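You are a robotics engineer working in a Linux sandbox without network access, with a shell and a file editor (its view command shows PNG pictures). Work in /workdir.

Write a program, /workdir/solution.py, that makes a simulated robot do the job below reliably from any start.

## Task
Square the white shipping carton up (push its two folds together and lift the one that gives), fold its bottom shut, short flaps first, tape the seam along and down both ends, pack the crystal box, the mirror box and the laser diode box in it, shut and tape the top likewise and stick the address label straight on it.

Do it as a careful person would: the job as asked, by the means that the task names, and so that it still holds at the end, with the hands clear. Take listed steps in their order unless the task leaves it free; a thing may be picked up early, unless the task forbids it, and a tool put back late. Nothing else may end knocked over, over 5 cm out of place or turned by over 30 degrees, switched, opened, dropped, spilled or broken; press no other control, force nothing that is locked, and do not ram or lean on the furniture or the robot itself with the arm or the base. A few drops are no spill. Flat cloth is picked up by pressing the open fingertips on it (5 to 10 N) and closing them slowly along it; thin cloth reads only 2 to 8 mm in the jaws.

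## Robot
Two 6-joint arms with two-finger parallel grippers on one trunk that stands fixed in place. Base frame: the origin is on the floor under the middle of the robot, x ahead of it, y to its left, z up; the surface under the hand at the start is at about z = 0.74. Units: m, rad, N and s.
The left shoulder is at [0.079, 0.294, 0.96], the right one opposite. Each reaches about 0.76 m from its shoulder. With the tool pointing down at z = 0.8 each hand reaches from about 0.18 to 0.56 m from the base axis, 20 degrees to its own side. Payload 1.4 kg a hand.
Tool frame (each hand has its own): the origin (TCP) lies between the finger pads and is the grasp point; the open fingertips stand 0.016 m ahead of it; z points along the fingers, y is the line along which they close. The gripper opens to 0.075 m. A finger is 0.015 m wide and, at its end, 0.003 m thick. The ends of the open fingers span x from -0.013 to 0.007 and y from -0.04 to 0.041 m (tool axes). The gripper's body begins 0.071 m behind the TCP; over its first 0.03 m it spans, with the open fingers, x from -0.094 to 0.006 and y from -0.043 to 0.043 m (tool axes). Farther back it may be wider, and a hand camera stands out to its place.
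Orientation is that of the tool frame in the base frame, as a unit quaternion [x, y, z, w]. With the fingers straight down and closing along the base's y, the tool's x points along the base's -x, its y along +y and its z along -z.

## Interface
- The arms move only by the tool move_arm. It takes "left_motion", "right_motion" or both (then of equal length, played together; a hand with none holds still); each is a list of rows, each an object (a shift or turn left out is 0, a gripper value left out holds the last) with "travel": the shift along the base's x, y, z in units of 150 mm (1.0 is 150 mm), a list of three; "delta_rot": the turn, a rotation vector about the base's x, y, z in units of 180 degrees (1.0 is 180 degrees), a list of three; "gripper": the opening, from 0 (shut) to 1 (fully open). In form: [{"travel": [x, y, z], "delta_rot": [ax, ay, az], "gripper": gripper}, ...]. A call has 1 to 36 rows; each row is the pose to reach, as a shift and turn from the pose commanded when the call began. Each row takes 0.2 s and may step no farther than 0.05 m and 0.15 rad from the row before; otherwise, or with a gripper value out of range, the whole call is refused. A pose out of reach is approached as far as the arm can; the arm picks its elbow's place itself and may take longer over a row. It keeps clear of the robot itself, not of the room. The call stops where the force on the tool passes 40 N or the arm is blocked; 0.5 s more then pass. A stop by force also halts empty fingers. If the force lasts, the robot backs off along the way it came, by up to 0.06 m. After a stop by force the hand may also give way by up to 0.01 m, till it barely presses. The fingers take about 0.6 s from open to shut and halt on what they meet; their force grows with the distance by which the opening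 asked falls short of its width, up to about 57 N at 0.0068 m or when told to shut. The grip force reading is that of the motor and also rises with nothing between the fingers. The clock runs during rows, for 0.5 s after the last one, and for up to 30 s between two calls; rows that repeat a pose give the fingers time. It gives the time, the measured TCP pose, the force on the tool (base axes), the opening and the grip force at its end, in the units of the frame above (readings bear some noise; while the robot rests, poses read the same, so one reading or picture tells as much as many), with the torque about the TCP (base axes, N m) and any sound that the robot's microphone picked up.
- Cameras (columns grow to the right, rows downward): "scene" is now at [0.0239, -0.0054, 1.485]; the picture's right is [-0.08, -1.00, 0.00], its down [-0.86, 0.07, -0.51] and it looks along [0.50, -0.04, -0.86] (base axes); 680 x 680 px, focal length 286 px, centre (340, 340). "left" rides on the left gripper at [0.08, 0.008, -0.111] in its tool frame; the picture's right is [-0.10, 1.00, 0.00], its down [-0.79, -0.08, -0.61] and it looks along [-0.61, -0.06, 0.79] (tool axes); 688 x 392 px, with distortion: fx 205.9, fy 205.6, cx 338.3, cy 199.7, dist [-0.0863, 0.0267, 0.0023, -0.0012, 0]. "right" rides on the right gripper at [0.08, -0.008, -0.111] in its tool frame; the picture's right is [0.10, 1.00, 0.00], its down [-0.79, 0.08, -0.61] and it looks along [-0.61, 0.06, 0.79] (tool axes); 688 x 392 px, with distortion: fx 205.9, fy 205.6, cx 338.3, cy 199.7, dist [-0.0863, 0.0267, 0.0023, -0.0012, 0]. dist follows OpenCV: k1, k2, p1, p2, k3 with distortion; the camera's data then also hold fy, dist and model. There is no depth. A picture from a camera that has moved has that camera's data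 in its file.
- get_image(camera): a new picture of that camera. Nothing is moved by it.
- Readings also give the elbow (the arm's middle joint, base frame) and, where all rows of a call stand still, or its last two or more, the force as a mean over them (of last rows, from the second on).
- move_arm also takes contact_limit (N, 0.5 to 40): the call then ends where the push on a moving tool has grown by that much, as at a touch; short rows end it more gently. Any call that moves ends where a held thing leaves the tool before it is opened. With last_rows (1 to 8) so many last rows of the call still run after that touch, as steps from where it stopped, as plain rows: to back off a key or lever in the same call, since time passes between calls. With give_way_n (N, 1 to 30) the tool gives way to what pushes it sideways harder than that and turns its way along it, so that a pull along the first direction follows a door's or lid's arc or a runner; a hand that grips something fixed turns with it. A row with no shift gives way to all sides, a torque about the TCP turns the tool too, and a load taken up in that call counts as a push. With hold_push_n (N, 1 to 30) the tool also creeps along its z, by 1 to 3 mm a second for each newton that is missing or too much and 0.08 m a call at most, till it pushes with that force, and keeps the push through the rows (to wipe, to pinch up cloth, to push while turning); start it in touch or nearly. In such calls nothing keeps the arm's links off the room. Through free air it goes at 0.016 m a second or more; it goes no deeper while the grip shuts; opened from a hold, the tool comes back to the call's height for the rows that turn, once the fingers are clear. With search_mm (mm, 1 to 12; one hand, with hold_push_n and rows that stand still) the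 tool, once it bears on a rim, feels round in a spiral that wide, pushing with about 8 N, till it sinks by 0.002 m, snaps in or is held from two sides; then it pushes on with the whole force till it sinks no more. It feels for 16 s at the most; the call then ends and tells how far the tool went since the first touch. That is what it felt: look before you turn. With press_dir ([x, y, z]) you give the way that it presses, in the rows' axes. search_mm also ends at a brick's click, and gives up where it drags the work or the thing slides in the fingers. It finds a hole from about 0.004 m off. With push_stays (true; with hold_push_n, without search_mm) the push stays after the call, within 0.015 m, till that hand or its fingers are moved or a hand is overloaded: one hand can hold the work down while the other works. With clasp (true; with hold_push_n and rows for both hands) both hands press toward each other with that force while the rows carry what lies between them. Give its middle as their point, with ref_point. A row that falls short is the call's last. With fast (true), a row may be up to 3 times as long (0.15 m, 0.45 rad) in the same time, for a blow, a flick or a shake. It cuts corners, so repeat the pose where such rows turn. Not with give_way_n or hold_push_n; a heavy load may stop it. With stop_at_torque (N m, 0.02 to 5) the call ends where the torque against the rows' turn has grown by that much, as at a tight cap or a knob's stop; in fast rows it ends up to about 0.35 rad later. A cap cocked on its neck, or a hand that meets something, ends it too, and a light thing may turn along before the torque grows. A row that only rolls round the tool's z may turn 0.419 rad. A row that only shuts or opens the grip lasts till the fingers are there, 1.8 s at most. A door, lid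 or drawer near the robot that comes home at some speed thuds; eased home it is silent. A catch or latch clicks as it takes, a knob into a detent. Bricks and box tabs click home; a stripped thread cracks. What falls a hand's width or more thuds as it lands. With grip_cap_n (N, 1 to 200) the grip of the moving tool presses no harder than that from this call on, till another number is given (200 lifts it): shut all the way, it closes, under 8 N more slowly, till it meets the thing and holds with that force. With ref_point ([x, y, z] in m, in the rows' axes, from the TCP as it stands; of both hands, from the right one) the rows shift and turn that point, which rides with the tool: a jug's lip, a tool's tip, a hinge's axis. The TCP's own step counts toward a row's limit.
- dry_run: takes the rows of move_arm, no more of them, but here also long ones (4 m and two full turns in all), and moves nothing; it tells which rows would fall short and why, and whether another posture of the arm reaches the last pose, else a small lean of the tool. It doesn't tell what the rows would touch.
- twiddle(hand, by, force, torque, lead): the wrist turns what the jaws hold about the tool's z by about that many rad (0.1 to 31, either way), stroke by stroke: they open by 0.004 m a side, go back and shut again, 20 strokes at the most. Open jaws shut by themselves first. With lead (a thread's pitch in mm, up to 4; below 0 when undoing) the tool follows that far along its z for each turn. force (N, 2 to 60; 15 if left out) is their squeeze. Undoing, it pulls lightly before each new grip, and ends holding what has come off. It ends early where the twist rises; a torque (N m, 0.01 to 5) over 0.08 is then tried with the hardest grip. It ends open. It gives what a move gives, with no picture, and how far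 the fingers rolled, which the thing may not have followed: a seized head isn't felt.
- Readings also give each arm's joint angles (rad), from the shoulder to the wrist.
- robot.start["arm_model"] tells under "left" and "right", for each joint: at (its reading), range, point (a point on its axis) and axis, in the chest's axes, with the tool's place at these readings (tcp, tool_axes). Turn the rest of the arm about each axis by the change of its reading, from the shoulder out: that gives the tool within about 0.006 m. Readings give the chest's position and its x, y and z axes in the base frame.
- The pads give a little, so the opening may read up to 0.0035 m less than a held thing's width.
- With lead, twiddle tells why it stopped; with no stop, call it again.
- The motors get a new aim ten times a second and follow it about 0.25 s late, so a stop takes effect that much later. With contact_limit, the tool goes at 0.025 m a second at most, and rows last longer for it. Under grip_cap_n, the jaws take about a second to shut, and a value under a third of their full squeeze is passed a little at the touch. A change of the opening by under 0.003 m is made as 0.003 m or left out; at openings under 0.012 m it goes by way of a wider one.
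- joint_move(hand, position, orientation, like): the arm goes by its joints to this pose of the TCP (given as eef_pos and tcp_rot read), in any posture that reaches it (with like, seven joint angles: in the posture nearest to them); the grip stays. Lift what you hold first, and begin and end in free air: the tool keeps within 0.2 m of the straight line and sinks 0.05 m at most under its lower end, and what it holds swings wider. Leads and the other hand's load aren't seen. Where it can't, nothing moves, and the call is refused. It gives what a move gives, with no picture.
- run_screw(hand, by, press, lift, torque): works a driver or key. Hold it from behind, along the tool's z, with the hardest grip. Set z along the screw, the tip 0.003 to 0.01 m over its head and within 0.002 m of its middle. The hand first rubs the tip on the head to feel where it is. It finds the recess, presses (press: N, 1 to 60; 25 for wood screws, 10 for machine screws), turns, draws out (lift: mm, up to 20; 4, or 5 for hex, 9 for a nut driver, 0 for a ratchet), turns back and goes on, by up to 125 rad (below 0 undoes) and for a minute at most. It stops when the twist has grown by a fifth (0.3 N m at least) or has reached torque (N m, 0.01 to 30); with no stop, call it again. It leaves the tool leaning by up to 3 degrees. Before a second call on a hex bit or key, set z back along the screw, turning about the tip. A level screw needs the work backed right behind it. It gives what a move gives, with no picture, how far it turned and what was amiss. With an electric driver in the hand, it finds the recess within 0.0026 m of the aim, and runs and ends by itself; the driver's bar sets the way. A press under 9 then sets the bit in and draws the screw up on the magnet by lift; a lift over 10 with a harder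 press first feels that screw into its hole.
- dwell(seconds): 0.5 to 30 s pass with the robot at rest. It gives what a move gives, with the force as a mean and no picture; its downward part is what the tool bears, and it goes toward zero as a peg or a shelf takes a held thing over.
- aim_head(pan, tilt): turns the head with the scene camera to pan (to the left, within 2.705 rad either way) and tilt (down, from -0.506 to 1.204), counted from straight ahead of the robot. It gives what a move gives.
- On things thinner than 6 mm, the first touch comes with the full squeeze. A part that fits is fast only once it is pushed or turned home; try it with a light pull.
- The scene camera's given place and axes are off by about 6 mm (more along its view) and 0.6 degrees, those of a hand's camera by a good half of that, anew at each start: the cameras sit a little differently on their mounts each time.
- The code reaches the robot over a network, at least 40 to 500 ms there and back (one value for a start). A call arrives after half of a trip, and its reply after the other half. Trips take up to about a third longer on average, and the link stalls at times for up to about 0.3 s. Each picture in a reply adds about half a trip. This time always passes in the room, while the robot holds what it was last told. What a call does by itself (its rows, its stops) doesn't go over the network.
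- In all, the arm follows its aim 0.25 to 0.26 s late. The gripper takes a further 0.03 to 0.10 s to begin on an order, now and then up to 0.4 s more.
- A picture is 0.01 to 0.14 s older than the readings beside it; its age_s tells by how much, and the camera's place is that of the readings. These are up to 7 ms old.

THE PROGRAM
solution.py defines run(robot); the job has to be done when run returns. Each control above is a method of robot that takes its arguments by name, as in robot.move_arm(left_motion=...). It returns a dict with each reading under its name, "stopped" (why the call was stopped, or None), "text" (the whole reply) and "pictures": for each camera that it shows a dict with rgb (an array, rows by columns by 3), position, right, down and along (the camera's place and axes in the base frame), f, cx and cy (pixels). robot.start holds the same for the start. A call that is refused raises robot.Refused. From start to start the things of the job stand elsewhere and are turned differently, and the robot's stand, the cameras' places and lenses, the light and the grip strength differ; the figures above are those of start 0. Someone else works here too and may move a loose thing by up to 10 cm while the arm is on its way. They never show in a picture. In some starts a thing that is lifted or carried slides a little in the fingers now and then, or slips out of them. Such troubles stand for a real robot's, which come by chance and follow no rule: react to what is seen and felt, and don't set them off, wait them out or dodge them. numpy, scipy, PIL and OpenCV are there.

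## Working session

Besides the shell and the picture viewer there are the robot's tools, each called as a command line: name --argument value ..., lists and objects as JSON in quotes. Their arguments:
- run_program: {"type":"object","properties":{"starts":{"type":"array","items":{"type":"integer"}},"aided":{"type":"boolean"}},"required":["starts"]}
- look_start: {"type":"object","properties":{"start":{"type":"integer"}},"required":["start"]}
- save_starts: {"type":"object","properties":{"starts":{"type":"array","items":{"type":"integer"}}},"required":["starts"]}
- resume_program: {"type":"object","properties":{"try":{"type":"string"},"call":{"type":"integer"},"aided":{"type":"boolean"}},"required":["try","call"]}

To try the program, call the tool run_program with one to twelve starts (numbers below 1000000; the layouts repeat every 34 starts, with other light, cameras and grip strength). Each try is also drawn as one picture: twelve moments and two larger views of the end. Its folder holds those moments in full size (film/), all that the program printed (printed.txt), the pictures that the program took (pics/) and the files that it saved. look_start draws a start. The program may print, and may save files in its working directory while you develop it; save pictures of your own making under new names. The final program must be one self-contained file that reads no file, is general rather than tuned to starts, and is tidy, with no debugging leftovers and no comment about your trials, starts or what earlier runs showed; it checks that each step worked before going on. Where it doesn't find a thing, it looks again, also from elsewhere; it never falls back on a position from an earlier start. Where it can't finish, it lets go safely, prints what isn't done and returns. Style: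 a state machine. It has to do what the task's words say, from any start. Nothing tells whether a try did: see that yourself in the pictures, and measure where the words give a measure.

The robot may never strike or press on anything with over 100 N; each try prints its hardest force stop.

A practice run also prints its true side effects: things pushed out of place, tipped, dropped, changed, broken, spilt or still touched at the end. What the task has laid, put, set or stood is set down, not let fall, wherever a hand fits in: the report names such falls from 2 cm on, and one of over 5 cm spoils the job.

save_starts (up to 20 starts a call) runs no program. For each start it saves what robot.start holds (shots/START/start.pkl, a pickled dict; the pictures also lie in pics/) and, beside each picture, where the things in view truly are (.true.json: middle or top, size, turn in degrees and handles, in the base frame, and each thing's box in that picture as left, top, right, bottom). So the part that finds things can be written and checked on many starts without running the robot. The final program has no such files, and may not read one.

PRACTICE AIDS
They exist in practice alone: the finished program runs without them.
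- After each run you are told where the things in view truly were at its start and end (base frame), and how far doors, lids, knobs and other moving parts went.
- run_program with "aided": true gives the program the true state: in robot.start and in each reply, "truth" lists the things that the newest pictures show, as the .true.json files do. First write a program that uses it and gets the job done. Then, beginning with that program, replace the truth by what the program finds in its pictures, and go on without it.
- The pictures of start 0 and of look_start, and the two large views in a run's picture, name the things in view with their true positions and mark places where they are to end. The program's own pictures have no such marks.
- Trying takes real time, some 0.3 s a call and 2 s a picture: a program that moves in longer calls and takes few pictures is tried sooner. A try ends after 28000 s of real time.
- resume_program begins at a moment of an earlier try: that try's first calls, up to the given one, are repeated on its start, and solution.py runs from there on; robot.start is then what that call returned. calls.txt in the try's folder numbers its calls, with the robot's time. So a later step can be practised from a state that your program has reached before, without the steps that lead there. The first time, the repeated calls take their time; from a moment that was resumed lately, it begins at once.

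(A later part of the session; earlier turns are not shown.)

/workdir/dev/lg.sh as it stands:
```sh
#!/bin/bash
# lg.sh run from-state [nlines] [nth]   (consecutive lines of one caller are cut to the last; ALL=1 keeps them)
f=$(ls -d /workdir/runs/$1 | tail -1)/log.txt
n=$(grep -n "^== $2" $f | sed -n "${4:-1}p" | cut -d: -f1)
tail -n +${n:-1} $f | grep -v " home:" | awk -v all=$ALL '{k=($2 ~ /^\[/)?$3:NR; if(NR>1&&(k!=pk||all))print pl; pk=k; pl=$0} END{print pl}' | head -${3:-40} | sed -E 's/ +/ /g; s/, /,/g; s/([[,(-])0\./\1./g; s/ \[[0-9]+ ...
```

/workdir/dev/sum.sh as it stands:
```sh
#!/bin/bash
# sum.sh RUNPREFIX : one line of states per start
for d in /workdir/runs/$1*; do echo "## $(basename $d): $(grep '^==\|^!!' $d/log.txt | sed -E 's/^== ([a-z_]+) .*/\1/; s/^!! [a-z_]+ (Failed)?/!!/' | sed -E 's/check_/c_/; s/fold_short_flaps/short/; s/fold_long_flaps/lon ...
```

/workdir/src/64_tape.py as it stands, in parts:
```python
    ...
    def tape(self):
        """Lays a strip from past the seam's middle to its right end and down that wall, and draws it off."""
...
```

run_program --starts '[200,201,202,203,204,205]' --aided true

```text
start 200: the program ran to its end; ended at 1576 s after 666 calls; force stops 0; side effects: none; picture: runs/158_start200/film.png
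truly, at the start (base frame, m): white shipping carton middle [0.46, -0.092, 0.742], turned -83.0 degrees; crystal box middle [0.415, 0.219, 0.757], turned -165.0 degrees; white shipping carton inside top [0.416, -0.098, 0.818], turned -83.0 degrees; mirror box middle [0.327, 0.182, 0.757], turned -108.0 degrees; laser diode box middle [0.435, 0.098, 0.755], turned -30.0 degrees; address label middle [0.602, 0.1, 0.815], turned -103.0 degrees; white shipping carton front bottom flap middle [0.372, -0.103, 0.742], turned to 0.0 degrees (shut 90.0, open 0.0); white shipping carton left bottom flap middle [0.372, -0.068, 0.748], turned to 0.0 degrees (shut 90.0, open 0.0); white shipping carton back bottom flap middle [0.39, -0.252, 0.751], turned to 0.0 degrees (shut 90.0, open 0.0); white shipping carton left wall middle [0.456, -0.058, 0.748], turned to 2.0 degrees (shut 90.0, open 0.0); white shipping carton back wall middle [0.479, -0.241, 0.751], turned to 178.0 degrees (shut 90.0, open 0.0); white shipping carton left top flap middle [0.54, -0.047, 0.748], turned to 0.0 degrees (shut 90.0, open 0.0); white shipping carton front top flap middle [0.548, -0.082, 0.742], turned to 0.0 degrees (shut 90.0, open 0.0); white shipping carton back top flap middle [0.567, -0.23, 0.751], turned to 0.0 degrees (shut 90.0, open 0.0); label feeder middle [0.627, 0.094, 0.777], turned -103.0 degrees; red tape gun middle [0.45, -0.479, 0.769], turned 4.0 degrees
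truly, at the end (base frame, m): white shipping carton middle [0.517, -0.142, 0.792], turned -96.0 degrees; address label middle [0.466, -0.14, 0.845], turned 175.0 degrees; red tape gun middle [0.441, -0.479, 0.769], turned 2.0 degrees; white shipping carton right wall middle [0.428, -0.246, 0.792], turned to 89.4 degrees (shut 90.0, open 0.0); white shipping carton right top flap middle [0.432, -0.208, 0.839], turned to 89.8 degrees (shut 90.0, open 0.0); white shipping carton back top flap middle [0.402, -0.131, 0.843], turned to 90.1 degrees (shut 90.0, open 0.0); white shipping carton back wall middle [0.364, -0.127, 0.792], turned to 90.6 degrees (shut 90.0, open 0.0)
truly, parts that move: white shipping carton front bottom flap turns from 90 (shut) to 0 (open) degrees: 0 at the start, -10 to 90.3 on the way, 90 at the end; white shipping carton left bottom flap turns from 90 (shut) to 0 (open) degrees: 0 at the start, -0.5 to 95.5 on the way, 89.7 at the end; white shipping carton back bottom flap turns from 90 (shut) to 0 (open) degrees: 0 at the start, -21.1 to 90.3 on the way, 90 at the end; white shipping carton left wall turns from 90 (shut) to 0 (open) degrees: 2 at the start, 2 to 135 on the way, 89.4 at the end; white shipping carton back wall turns from 90 (shut) to 0 (open) degrees: 178 at the start, 45 to 178 on the way, 90.6 at the end; white shipping carton left top flap turns from 90 (shut) to 0 (open) degrees: 0 at the start, 0 to 100.3 on the way, 89.8 at the end; white shipping carton front top flap turns from 90 (shut) to 0 (open) degrees: 0 at the start, -10.2 to 90.3 on the way, 90.1 at the end; white shipping carton back top flap turns from 90 (shut) to 0 (open) degrees: 0 at the start, -19.7 to 90.3 on the way, 90.1 at the end
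The job is at its end.

start 201: the program ran to its end; ended at 1092 s after 611 calls; force stops 0; side effects: pk mirrors was dropped, not set down; mirror box was let fall 6 cm into its place; picture: runs/158_start201/film.png
truly, at the start (base frame, m): white shipping carton middle [0.372, -0.02, 0.742], turned -74.0 degrees; crystal box middle [0.357, 0.35, 0.757], turned 121.0 degrees; white shipping carton inside top [0.329, -0.032, 0.818], turned -74.0 degrees; mirror box middle [0.576, 0.301, 0.757], turned 22.0 degrees; laser diode box middle [0.265, 0.233, 0.755], turned 53.0 degrees; address label middle [0.427, 0.201, 0.815], turned -77.0 degrees; white shipping carton left bottom flap middle [0.281, -0.009, 0.748], turned to 0.0 degrees (shut 90.0, open 0.0); white shipping carton front bottom flap middle [0.286, -0.044, 0.742], turned to 0.0 degrees (shut 90.0, open 0.0); white shipping carton left wall middle [0.362, 0.014, 0.748], turned to 2.0 degrees (shut 90.0, open 0.0); white shipping carton back bottom flap middle [0.326, -0.188, 0.751], turned to 0.0 degrees (shut 90.0, open 0.0); white shipping carton back wall middle [0.412, -0.164, 0.751], turned to 178.0 degrees (shut 90.0, open 0.0); white shipping carton left top flap middle [0.444, 0.037, 0.748], turned to 0.0 degrees (shut 90.0, open 0.0); white shipping carton front top flap middle [0.457, 0.004, 0.742], turned to 0.0 degrees (shut 90.0, open 0.0); label feeder middle [0.453, 0.207, 0.777], turned -77.0 degrees; white shipping carton back top flap middle [0.498, -0.141, 0.751], turned to 0.0 degrees (shut 90.0, open 0.0); red tape gun middle [0.389, -0.364, 0.769], turned 5.0 degrees
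truly, at the end (base frame, m): white shipping carton middle [0.317, -0.072, 0.792], turned 90.0 degrees; crystal box middle [0.437, -0.037, 0.764], turned 3.0 degrees; mirror box middle [0.541, 0.273, 0.765], turned 43.0 degrees; laser diode box middle [0.265, 0.233, 0.755], turned 53.0 degrees; address label middle [0.427, 0.201, 0.815], turned -77.0 degrees; red tape gun middle [0.384, -0.552, 0.769], turned -111.0 degrees; label feeder middle [0.453, 0.207, 0.777], turned -77.0 degrees; white shipping carton right top flap middle [0.394, 0.043, 0.877], turned to -0.4 degrees (shut 90.0, open 0.0); white shipping carton right wall middle [0.395, 0.042, 0.792], turned to 87.7 degrees (shut 90.0, open 0.0); white shipping carton left top flap middle [0.394, -0.181, 0.877], turned to 0.0 degrees (shut 90.0, open 0.0); white shipping carton front top flap middle [0.317, -0.072, 0.881], turned to -0.8 degrees (shut 90.0, open 0.0); white shipping carton left wall middle [0.394, -0.181, 0.792], turned to 87.7 degrees (shut 90.0, open 0.0); white shipping carton right bottom flap middle [0.396, 0.004, 0.745], turned to 89.7 degrees (shut 90.0, open 0.0)
truly, parts that move: white shipping carton left bottom flap turns from 90 (shut) to 0 (open) degrees: 0 at the start, -0.5 to 90 on the way, 89.7 at the end; white shipping carton front bottom flap turns from 90 (shut) to 0 (open) degrees: 0 at the start, -2 to 90.3 on the way, 90 at the end; white shipping carton left wall turns from 90 (shut) to 0 (open) degrees: 2 at the start, 2 to 135 on the way, 87.7 at the end; white shipping carton back bottom flap turns from 90 (shut) to 0 (open) degrees: 0 at the start, -21.2 to 90.3 on the way, 90 at the end; white shipping carton back wall turns from 90 (shut) to 0 (open) degrees: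 178 at the start, 45 to 178 on the way, 92.3 at the end; white shipping carton left top flap turns from 90 (shut) to 0 (open) degrees: 0 at the start, 0 to 0 on the way, 0 at the end; white shipping carton front top flap turns from 90 (shut) to 0 (open) degrees: 0 at the start, -9.5 to 5.1 on the way, -0.8 at the end; white shipping carton back top flap turns from 90 (shut) to 0 (open) degrees: 0 at the start, -20.9 to 11.3 on the way, 1.3 at the end
pack: the arm was stopped (stopped in row 5 (left hand): the held thing left the tool; the commanded pose is now the measured one)
pack: the mirror box is not to be seen
pack: the mirror box is not to be seen
pack: the mirror box is not to be seen
pack: the mirror box is not to be seen
pack: the mirror box is not to be seen
pack: the mirror box is not to be seen
pack: the mirror box is not to be seen
pack: the mirror box is not to be seen
pack: the mirror box is not to be seen
pack: the mirror box is not to be seen
Not done: pack (top) and all that follows it.

start 202: the program ran to its end; ended at 1601 s after 827 calls; force stops 1, the hardest at 40 N; side effects: none; picture: runs/158_start202/film.png
truly, at the start (base frame, m): crystal box middle [0.407, 0.086, 0.757], turned -82.0 degrees; white shipping carton inside top [0.43, -0.127, 0.818], turned -88.0 degrees; mirror box middle [0.447, 0.204, 0.757], turned 65.0 degrees; laser diode box middle [0.315, 0.112, 0.755], turned 7.0 degrees; address label middle [0.569, 0.141, 0.815], turned -126.0 degrees; white shipping carton left bottom flap middle [0.389, -0.094, 0.748], turned to 0.0 degrees (shut 90.0, open 0.0); white shipping carton front bottom flap middle [0.386, -0.129, 0.742], turned to 0.0 degrees (shut 90.0, open 0.0); white shipping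 carton back bottom flap middle [0.391, -0.279, 0.751], turned to 0.0 degrees (shut 90.0, open 0.0); white shipping carton left wall middle [0.474, -0.091, 0.748], turned to 2.0 degrees (shut 90.0, open 0.0); white shipping carton back wall middle [0.48, -0.276, 0.751], turned to 178.0 degrees (shut 90.0, open 0.0); white shipping carton left top flap middle [0.559, -0.088, 0.748], turned to 0.0 degrees (shut 90.0, open 0.0); label feeder middle [0.59, 0.126, 0.777], turned -126.0 degrees; white shipping carton front top flap middle [0.564, -0.123, 0.742], turned to 0.0 degrees (shut 90.0, open 0.0); white shipping carton back top flap middle [0.569, -0.273, 0.751], turned to 0.0 degrees (shut 90.0, open 0.0)
truly, at the end (base frame, m): white shipping carton middle [0.517, -0.144, 0.792], turned -96.0 degrees; address label middle [0.463, -0.137, 0.845], turned 175.0 degrees; white shipping carton right wall middle [0.428, -0.247, 0.792], turned to 89.7 degrees (shut 90.0, open 0.0); white shipping carton right top flap middle [0.433, -0.209, 0.839], turned to 89.8 degrees (shut 90.0, open 0.0); red tape gun middle [0.528, -0.505, 0.769], turned 13.0 degrees; white shipping carton back top flap middle [0.402, -0.132, 0.843], turned to 90.2 degrees (shut 90.0, open 0.0); white shipping carton back wall middle [0.364, -0.127, 0.792], turned to 90.3 degrees (shut 90.0, open 0.0)
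truly, parts that move: white shipping carton left bottom flap turns from 90 (shut) to 0 (open) degrees: 0 at the start, -0.1 to 94.7 on the way, 89.7 at the end; white shipping carton front bottom flap turns from 90 (shut) to 0 (open) degrees: 0 at the start, -0.3 to 90.3 on the way, 90 at the end; white shipping carton back bottom flap turns from 90 (shut) to 0 (open) degrees: 0 at the start, -21.5 to 90.3 on the way, 90 at the end; white shipping carton left wall turns from 90 (shut) to 0 (open) degrees: 2 at the start, 2 to 135 on the way, 89.7 at the end; white shipping carton back wall turns from 90 (shut) to 0 (open) degrees: 178 at the start, 45 to 178 on the way, 90.3 at the end; white shipping carton left top flap turns from 90 (shut) to 0 (open) degrees: 0 at the start, 0 to 101.6 on the way, 89.9 at the end; white shipping carton front top flap turns from 90 (shut) to 0 (open) degrees: 0 at the start, -10 to 90.3 on the way, 90.2 at the end; white shipping carton back top flap turns from 90 (shut) to 0 (open) degrees: 0 at the start, -19.8 to 90.3 on the way, 90.2 at the end
tape: the arm was stopped (stopped in row 1 (right hand): the held thing left the tool; the commanded pose is now the measured one)
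tape: the arm was stopped (stopped in row 25 (right hand): the held thing left the tool; the commanded pose is now the measured one)
tip_over: the carton has slipped from between the hands
tape: the arm was stopped (stopped in row 26 (right hand): the held thing left the tool; the commanded pose is now the measured one)
tape: the arm was stopped (stopped in row 6 (right hand): the force on the tool passed its limit at 40 N (the readings are from after the stop); the commanded pose is now the measured one)
The job is at its end.

start 203: the program ran to its end; ended at 1504 s after 843 calls; force stops 0; side effects: none; picture: runs/158_start203/film.png
truly, at the start (base frame, m): white shipping carton middle [0.371, -0.207, 0.742], turned -160.0 degrees; crystal box middle [0.469, -0.038, 0.757], turned -64.0 degrees; white shipping carton inside top [0.355, -0.165, 0.818], turned -160.0 degrees; mirror box middle [0.407, 0.016, 0.757], turned 141.0 degrees; laser diode box middle [0.551, 0.163, 0.755], turned 34.0 degrees; address label middle [0.615, -0.052, 0.815], turned -114.0 degrees; white shipping carton back wall middle [0.23, -0.258, 0.751], turned to 178.0 degrees (shut 90.0, open 0.0); white shipping carton left wall middle [0.404, -0.195, 0.748], turned to 2.0 degrees (shut 90.0, open 0.0); white shipping carton back top flap middle [0.261, -0.342, 0.751], turned to 0.0 degrees (shut 90.0, open 0.0); white shipping carton front top flap middle [0.401, -0.29, 0.742], turned to 0.0 degrees (shut 90.0, open 0.0); white shipping carton back bottom flap middle [0.199, -0.175, 0.751], turned to 0.0 degrees (shut 90.0, open 0.0); white shipping carton left top flap middle [0.433, -0.274, 0.748], turned to 0.0 degrees (shut 90.0, open 0.0);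 white shipping carton front bottom flap middle [0.34, -0.123, 0.742], turned to 0.0 degrees (shut 90.0, open 0.0); white shipping carton left bottom flap middle [0.374, -0.115, 0.748], turned to 0.0 degrees (shut 90.0, open 0.0); red tape gun middle [0.175, -0.482, 0.769], turned -16.0 degrees; leaflet middle [0.54, -0.514, 0.873], turned -135.0 degrees
truly, at the end (base frame, m): white shipping carton middle [0.503, -0.148, 0.792], turned -96.0 degrees; address label middle [0.456, -0.147, 0.845], turned 176.0 degrees; red tape gun middle [0.178, -0.515, 0.769], turned -8.0 degrees; leaflet middle [0.54, -0.514, 0.873], turned -135.0 degrees; white shipping carton right wall middle [0.416, -0.252, 0.792], turned to 90.0 degrees (shut 90.0, open 0.0); white shipping carton right top flap middle [0.419, -0.214, 0.839], turned to 89.9 degrees (shut 90.0, open 0.0); white shipping carton back top flap middle [0.388, -0.137, 0.843], turned to 90.2 degrees (shut 90.0, open 0.0); white shipping carton back wall middle [0.35, -0.133, 0.792], turned to 90.0 degrees (shut 90.0, open 0.0); white shipping carton left wall middle [0.437, -0.029, 0.792], turned to 90.0 degrees (shut 90.0, open 0.0); white shipping carton front top flap middle [0.465, -0.144, 0.843], turned to 90.2 degrees (shut 90.0, open 0.0); white shipping carton left top flap middle [0.433, -0.067, 0.839], turned to 89.9 degrees (shut 90.0, open 0.0)
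truly, parts that move: white shipping carton back wall turns from 90 (shut) to 0 (open) degrees: 178 at the start, 45 to 178 on the way, 90 at the end; white shipping carton left wall turns from 90 (shut) to 0 (open) degrees: 2 at the start, 2 to 135 on the way, 90 at the end; white shipping carton back top flap turns from 90 (shut) to 0 (open) degrees: 0 at the start, -21.7 to 90.3 on the way, 90.2 at the end; white shipping carton front top flap turns from 90 (shut) to 0 (open) degrees: 0 at the start, -9.7 to 90.3 on the way, 90.2 at the end; white shipping carton back bottom flap turns from 90 (shut) to 0 (open) degrees: 0 at the start, -21.5 to 90.3 on the way, 90 at the end; white shipping carton left top flap turns from 90 (shut) to 0 (open) degrees: 0 at the start, -0.1 to 98.7 on the way, 89.9 at the end; white shipping carton front bottom flap turns from 90 (shut) to 0 (open) degrees: 0 at the start, -2.5 to 90.3 on the way, 90 at the end; white shipping carton left bottom flap turns from 90 (shut) to 0 (open) degrees: 0 at the start, -0.6 to 99.5 on the way, 89.7 at the end
tape: the tape gun had to be dragged within reach
tape: the arm was stopped (stopped in row 13 (right hand): the held thing left the tool; the commanded pose is now the measured one)
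return_gun: the tape gun is no longer where it was
The job is at its end.

start 204: the program ran to its end; ended at 1553 s after 751 calls; force stops 0; side effects: none; picture: runs/158_start204/film.png
truly, at the start (base frame, m): white shipping carton middle [0.437, -0.125, 0.742], turned -103.0 degrees; crystal box middle [0.468, 0.185, 0.757], turned 37.0 degrees; white shipping carton inside top [0.394, -0.115, 0.818], turned -103.0 degrees; mirror box middle [0.447, 0.085, 0.757], turned 26.0 degrees; laser diode box middle [0.326, 0.143, 0.755], turned 22.0 degrees; address label middle [0.585, 0.142, 0.815], turned -89.0 degrees; white shipping carton front bottom flap middle [0.35, -0.105, 0.742], turned to 0.0 degrees (shut 90.0, open 0.0); white shipping carton left bottom flap middle [0.362, -0.072, 0.748], turned to 0.0 degrees (shut 90.0, open 0.0); white shipping carton back bottom flap middle [0.316, -0.251, 0.751], turned to 0.0 degrees (shut 90.0, open 0.0); white shipping carton left wall middle [0.445, -0.091, 0.748], turned to 2.0 degrees (shut 90.0, open 0.0); white shipping carton back wall middle [0.403, -0.271, 0.751], turned to 178.0 degrees (shut 90.0, open 0.0); white shipping carton left top flap middle [0.528, -0.11, 0.748], turned to 0.0 degrees (shut 90.0, open 0.0); white shipping carton front top flap middle [0.523, -0.145, 0.742], turned to 0.0 degrees (shut 90.0, open 0.0); white shipping carton back top flap middle [0.489, -0.291, 0.751], turned to 0.0 degrees (shut 90.0, open 0.0); label feeder middle [0.611, 0.142, 0.777], turned -89.0 degrees
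truly, at the end (base frame, m): white shipping carton middle [0.514, -0.145, 0.792], turned -95.0 degrees; address label middle [0.466, -0.139, 0.845], turned 177.0 degrees; red tape gun middle [0.426, -0.527, 0.769], turned 6.0 degrees; white shipping carton right wall middle [0.428, -0.25, 0.792], turned to 89.9 degrees (shut 90.0, open 0.0); white shipping carton right top flap middle [0.432, -0.212, 0.839], turned to 89.9 degrees (shut 90.0, open 0.0); white shipping carton back top flap middle [0.399, -0.135, 0.843], turned to 90.2 degrees (shut 90.0, open 0.0); white shipping carton back wall middle [0.361, -0.132, 0.792], turned to 90.1 degrees (shut 90.0, open 0.0)
truly, parts that move: white shipping carton front bottom flap turns from 90 (shut) to 0 (open) degrees: 0 at the start, -1.5 to 90.3 on the way, 90 at the end; white shipping carton left bottom flap turns from 90 (shut) to 0 (open) degrees: 0 at the start, -0.3 to 98.9 on the way, 89.7 at the end; white shipping carton back bottom flap turns from 90 (shut) to 0 (open) degrees: 0 at the start, -21.1 to 90.3 on the way, 90 at the end; white shipping carton left wall turns from 90 (shut) to 0 (open) degrees: 2 at the start, 2 to 135 on the way, 89.9 at the end; white shipping carton back wall turns from 90 (shut) to 0 (open) degrees: 178 at the start, 45 to 178 on the way, 90.1 at the end; white shipping carton left top flap turns from 90 (shut) to 0 (open) degrees: 0 at the start, 0 to 100.4 on the way, 89.9 at the end; white shipping carton front top flap turns from 90 (shut) to 0 (open) degrees: 0 at the start, -9.8 to 90.3 on the way, 90.2 at the end; white shipping carton back top flap turns from 90 (shut) to 0 (open) degrees: 0 at the start, -20.8 to 90.3 on the way, 90.2 at the end
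make_room: the arm was stopped (stopped in row 3 (left hand): the held thing left the tool; the commanded pose is now the measured one)
pack: the arm was stopped (stopped in row 3 (left hand): the held thing left the tool; the commanded pose is now the measured one)
pack: the arm was stopped (stopped in row 3 (left hand): the held thing left the tool; the commanded pose is now the measured one)
pack: the arm was stopped (stopped in row 3 (left hand): the held thing left the tool; the commanded pose is now the measured one)
The job is at its end.

start 205: the program ran to its end; ended at 1610 s after 838 calls; force stops 0; side effects: none; picture: runs/158_start205/film.png
truly, at the start (base frame, m): white shipping carton middle [0.477, -0.109, 0.742], turned -76.0 degrees; crystal box middle [0.322, 0.25, 0.757], turned 158.0 degrees; white shipping carton inside top [0.434, -0.12, 0.818], turned -76.0 degrees; mirror box middle [0.473, 0.154, 0.757], turned 129.0 degrees; laser diode box middle [0.307, 0.017, 0.755], turned 83.0 degrees; address label middle [0.586, 0.11, 0.815], turned -108.0 degrees; white shipping carton front bottom flap middle [0.391, -0.131, 0.742], turned to 0.0 degrees (shut 90.0, open 0.0); white shipping carton left bottom flap middle [0.386, -0.096, 0.748], turned to 0.0 degrees (shut 90.0, open 0.0); white shipping carton back bottom flap middle [0.427, -0.276, 0.751], turned to 0.0 degrees (shut 90.0, open 0.0); white shipping carton left wall middle [0.468, -0.075, 0.748], turned to 2.0 degrees (shut 90.0, open 0.0); white shipping carton back wall middle [0.513, -0.254, 0.751], turned to 178.0 degrees (shut 90.0, open 0.0); white shipping carton left top flap middle [0.551, -0.054, 0.748], turned to 0.0 degrees (shut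 90.0, open 0.0); white shipping carton front top flap middle [0.563, -0.087, 0.742], turned to 0.0 degrees (shut 90.0, open 0.0); white shipping carton back top flap middle [0.599, -0.233, 0.751], turned to 0.0 degrees (shut 90.0, open 0.0); red tape gun middle [0.472, -0.453, 0.769], turned 19.0 degrees; label feeder middle [0.61, 0.102, 0.777], turned -108.0 degrees
truly, at the end (base frame, m): white shipping carton middle [0.513, -0.15, 0.793], turned -95.0 degrees; address label middle [0.463, -0.144, 0.845], turned 176.0 degrees; red tape gun middle [0.47, -0.453, 0.769], turned 17.0 degrees; white shipping carton right wall middle [0.426, -0.255, 0.792], turned to 89.5 degrees (shut 90.0, open 0.0); white shipping carton right top flap middle [0.429, -0.217, 0.839], turned to 89.8 degrees (shut 90.0, open 0.0); white shipping carton back top flap middle [0.397, -0.141, 0.843], turned to 90.1 degrees (shut 90.0, open 0.0); white shipping carton back wall middle [0.359, -0.137, 0.792], turned to 90.5 degrees (shut 90.0, open 0.0); white shipping carton front top flap middle [0.475, -0.147, 0.843], turned to 90.1 degrees (shut 90.0, open 0.0)
truly, parts that move: white shipping carton front bottom flap turns from 90 (shut) to 0 (open) degrees: 0 at the start, -0.6 to 90.3 on the way, 90 at the end; white shipping carton left bottom flap turns from 90 (shut) to 0 (open) degrees: 0 at the start, -0.4 to 93.7 on the way, 89.7 at the end; white shipping carton back bottom flap turns from 90 (shut) to 0 (open) degrees: 0 at the start, -21.9 to 90.3 on the way, 90 at the end; white shipping carton left wall turns from 90 (shut) to 0 (open) degrees: 2 at the start, 2 to 135 on the way, 89.5 at the end; white shipping carton back wall turns from 90 (shut) to 0 (open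) degrees: 178 at the start, 45 to 178 on the way, 90.5 at the end; white shipping carton left top flap turns from 90 (shut) to 0 (open) degrees: 0 at the start, 0 to 99.3 on the way, 89.8 at the end; white shipping carton front top flap turns from 90 (shut) to 0 (open) degrees: 0 at the start, -10.6 to 90.3 on the way, 90.1 at the end; white shipping carton back top flap turns from 90 (shut) to 0 (open) degrees: 0 at the start, -21.6 to 90.3 on the way, 90.1 at the end
tape: the arm was stopped (stopped in row 4 (right hand): the held thing left the tool; the commanded pose is now the measured one)
tape: the arm was stopped (stopped in row 22 (right hand): the held thing left the tool; the commanded pose is now the measured one)
tape: the arm was stopped (stopped in row 8 (right hand): the held thing left the tool; the commanded pose is now the measured one)
pack: the arm was stopped (stopped in row 3 (left hand): the held thing left the tool; the commanded pose is now the measured one)
pack: the arm was stopped (stopped in row 15 (left hand): the held thing left the tool; the commanded pose is now the measured one)
tape: the arm was stopped (stopped in row 25 (right hand): the held thing left the tool; the commanded pose is now the measured one)
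The job is at its end.
```

```bash
cd /workdir; dev/sum.sh 158
```

```text
## 158_start200:  survey make_roomx2 clear_gun slide_flatx2 square_up c_square stand_up c_standing short long TAPED TIPPED PACKED short long TAPED FINISHED
taped 1.00 1.00; taped 1.00 1.00; taped 1.00 1.00; taped 1.00 1.00; askew 0.39 0.00; 
## 158_start201:  START c_square stand_up c_standing short long TAPED TIPPED pack c_packing pack !!('the arm was stopped (stopped in row 5 (left hand): the held thing c_packing pack !!('the mirror box is not to be seen') c_packing pack !!('the mirror box is not to be seen') c_packing pack !!('the mirror box is not to be seen') c_packing pack !!('the mirror box is not to be seen') c_packing pack !!('the mirror box is not to be seen') c_packing pack !!('the mirror box is not to be seen') c_packing pack !!('the mirror box is not to be seen') c_packing pack !!('the mirror box is not to be seen') c_packing pack !!('the mirror box is not to be seen') c_packing pack !!('the mirror box is not to be seen') c_packing
taped 1.00 1.00; taped 1.00 1.00; 
## 158_start202:  survey make_roomx3 clear_gun slide_flatx3 square_up c_square stand_up c_standing short long tape !!('the arm was stopped (stopped in row 1 (right hand): the held thing c_tape tape !!('the arm was stopped (stopped in row 25 (right hand): the held thin c_tape TAPED tip_over !!('the carton has slipped from between the hands') c_tipped stand_up c_standing PACKED short long tape !!('the arm was stopped (stopped in row 26 (right hand): the held thin c_tape tape !!('the arm was stopped (stopped in row 6 (right hand): the force on t c_tape TAPED FINISHED
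taped 0.00 0.00; taped 0.00 0.00; taped 1.00 1.00; taped 1.00 1.00; taped 0.00 0.00; taped 0.00 0.00; taped 1.00 1.00; taped 1.00 1.00; askew 0.47 0.00; 
## 158_start203:  survey make_roomx3 clear_gun slide_flatx5 square_up c_square stand_up c_standing short long tape !!('the tape gun had to be dragged within reach') c_tape tape !!('the arm was stopped (stopped in row 13 (right hand): the held thin c_tape TAPED TIPPED PACKED short long TAPED return_gunx2 !!('the tape gun is no longer where it was') return_gun stick_label c_label
taped 0.00 0.00; taped 0.00 0.00; taped 1.00 1.00; taped 1.00 1.00; taped 1.00 1.00; taped 1.00 1.00; askew 1.18 0.00; 
## 158_start204:  survey make_roomx2 !!('the arm was stopped (stopped in row 3 (left hand): the held thing make_roomx2 clear_gun slide_flatx2 square_up c_square stand_up c_standing short long TAPED TIPPED pack !!('the arm was stopped (stopped in row 3 (left hand): the held thing c_packing pack c_packing pack !!('the arm was stopped (stopped in row 3 (left hand): the held thing c_packing pack !!('the arm was stopped (stopped in row 3 (left hand): the held thing c_packing pack c_packing pack c_packing short long TAPED FINISHED
taped 1.00 1.00; taped 1.00 1.00; taped 1.00 1.00; taped 1.00 1.00; askew 1.63 0.07; 
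## 158_start205:  survey make_roomx2 clear_gun slide_flatx3 square_up c_square stand_up c_standing short long tape c_tape turnx3 tape !!('the arm was stopped (stopped in row 4 (right hand): the held thing c_tape tape !!('the arm was stopped (stopped in row 22 (right hand): the held thin c_tape tape !!('the arm was stopped (stopped in row 8 (right hand): the held thing c_tape tape c_tape TIPPED pack !!('the arm was stopped (stopped in row 3 (left hand): the held thing c_packing pack !!('the arm was stopped (stopped in row 15 (left hand): the held thing c_packing PACKED short long tape c_tape turnx3 tape !!('the arm was stopped (stopped in row 25 (right hand): the held thin c_tape FINISHED
taped 1.00 1.00; taped 0.17 0.00; taped 0.17 0.00; taped 0.17 0.00; taped 1.00 1.00; taped 1.00 1.00; taped 1.00 1.00; askew 0.57 0.01; 
```

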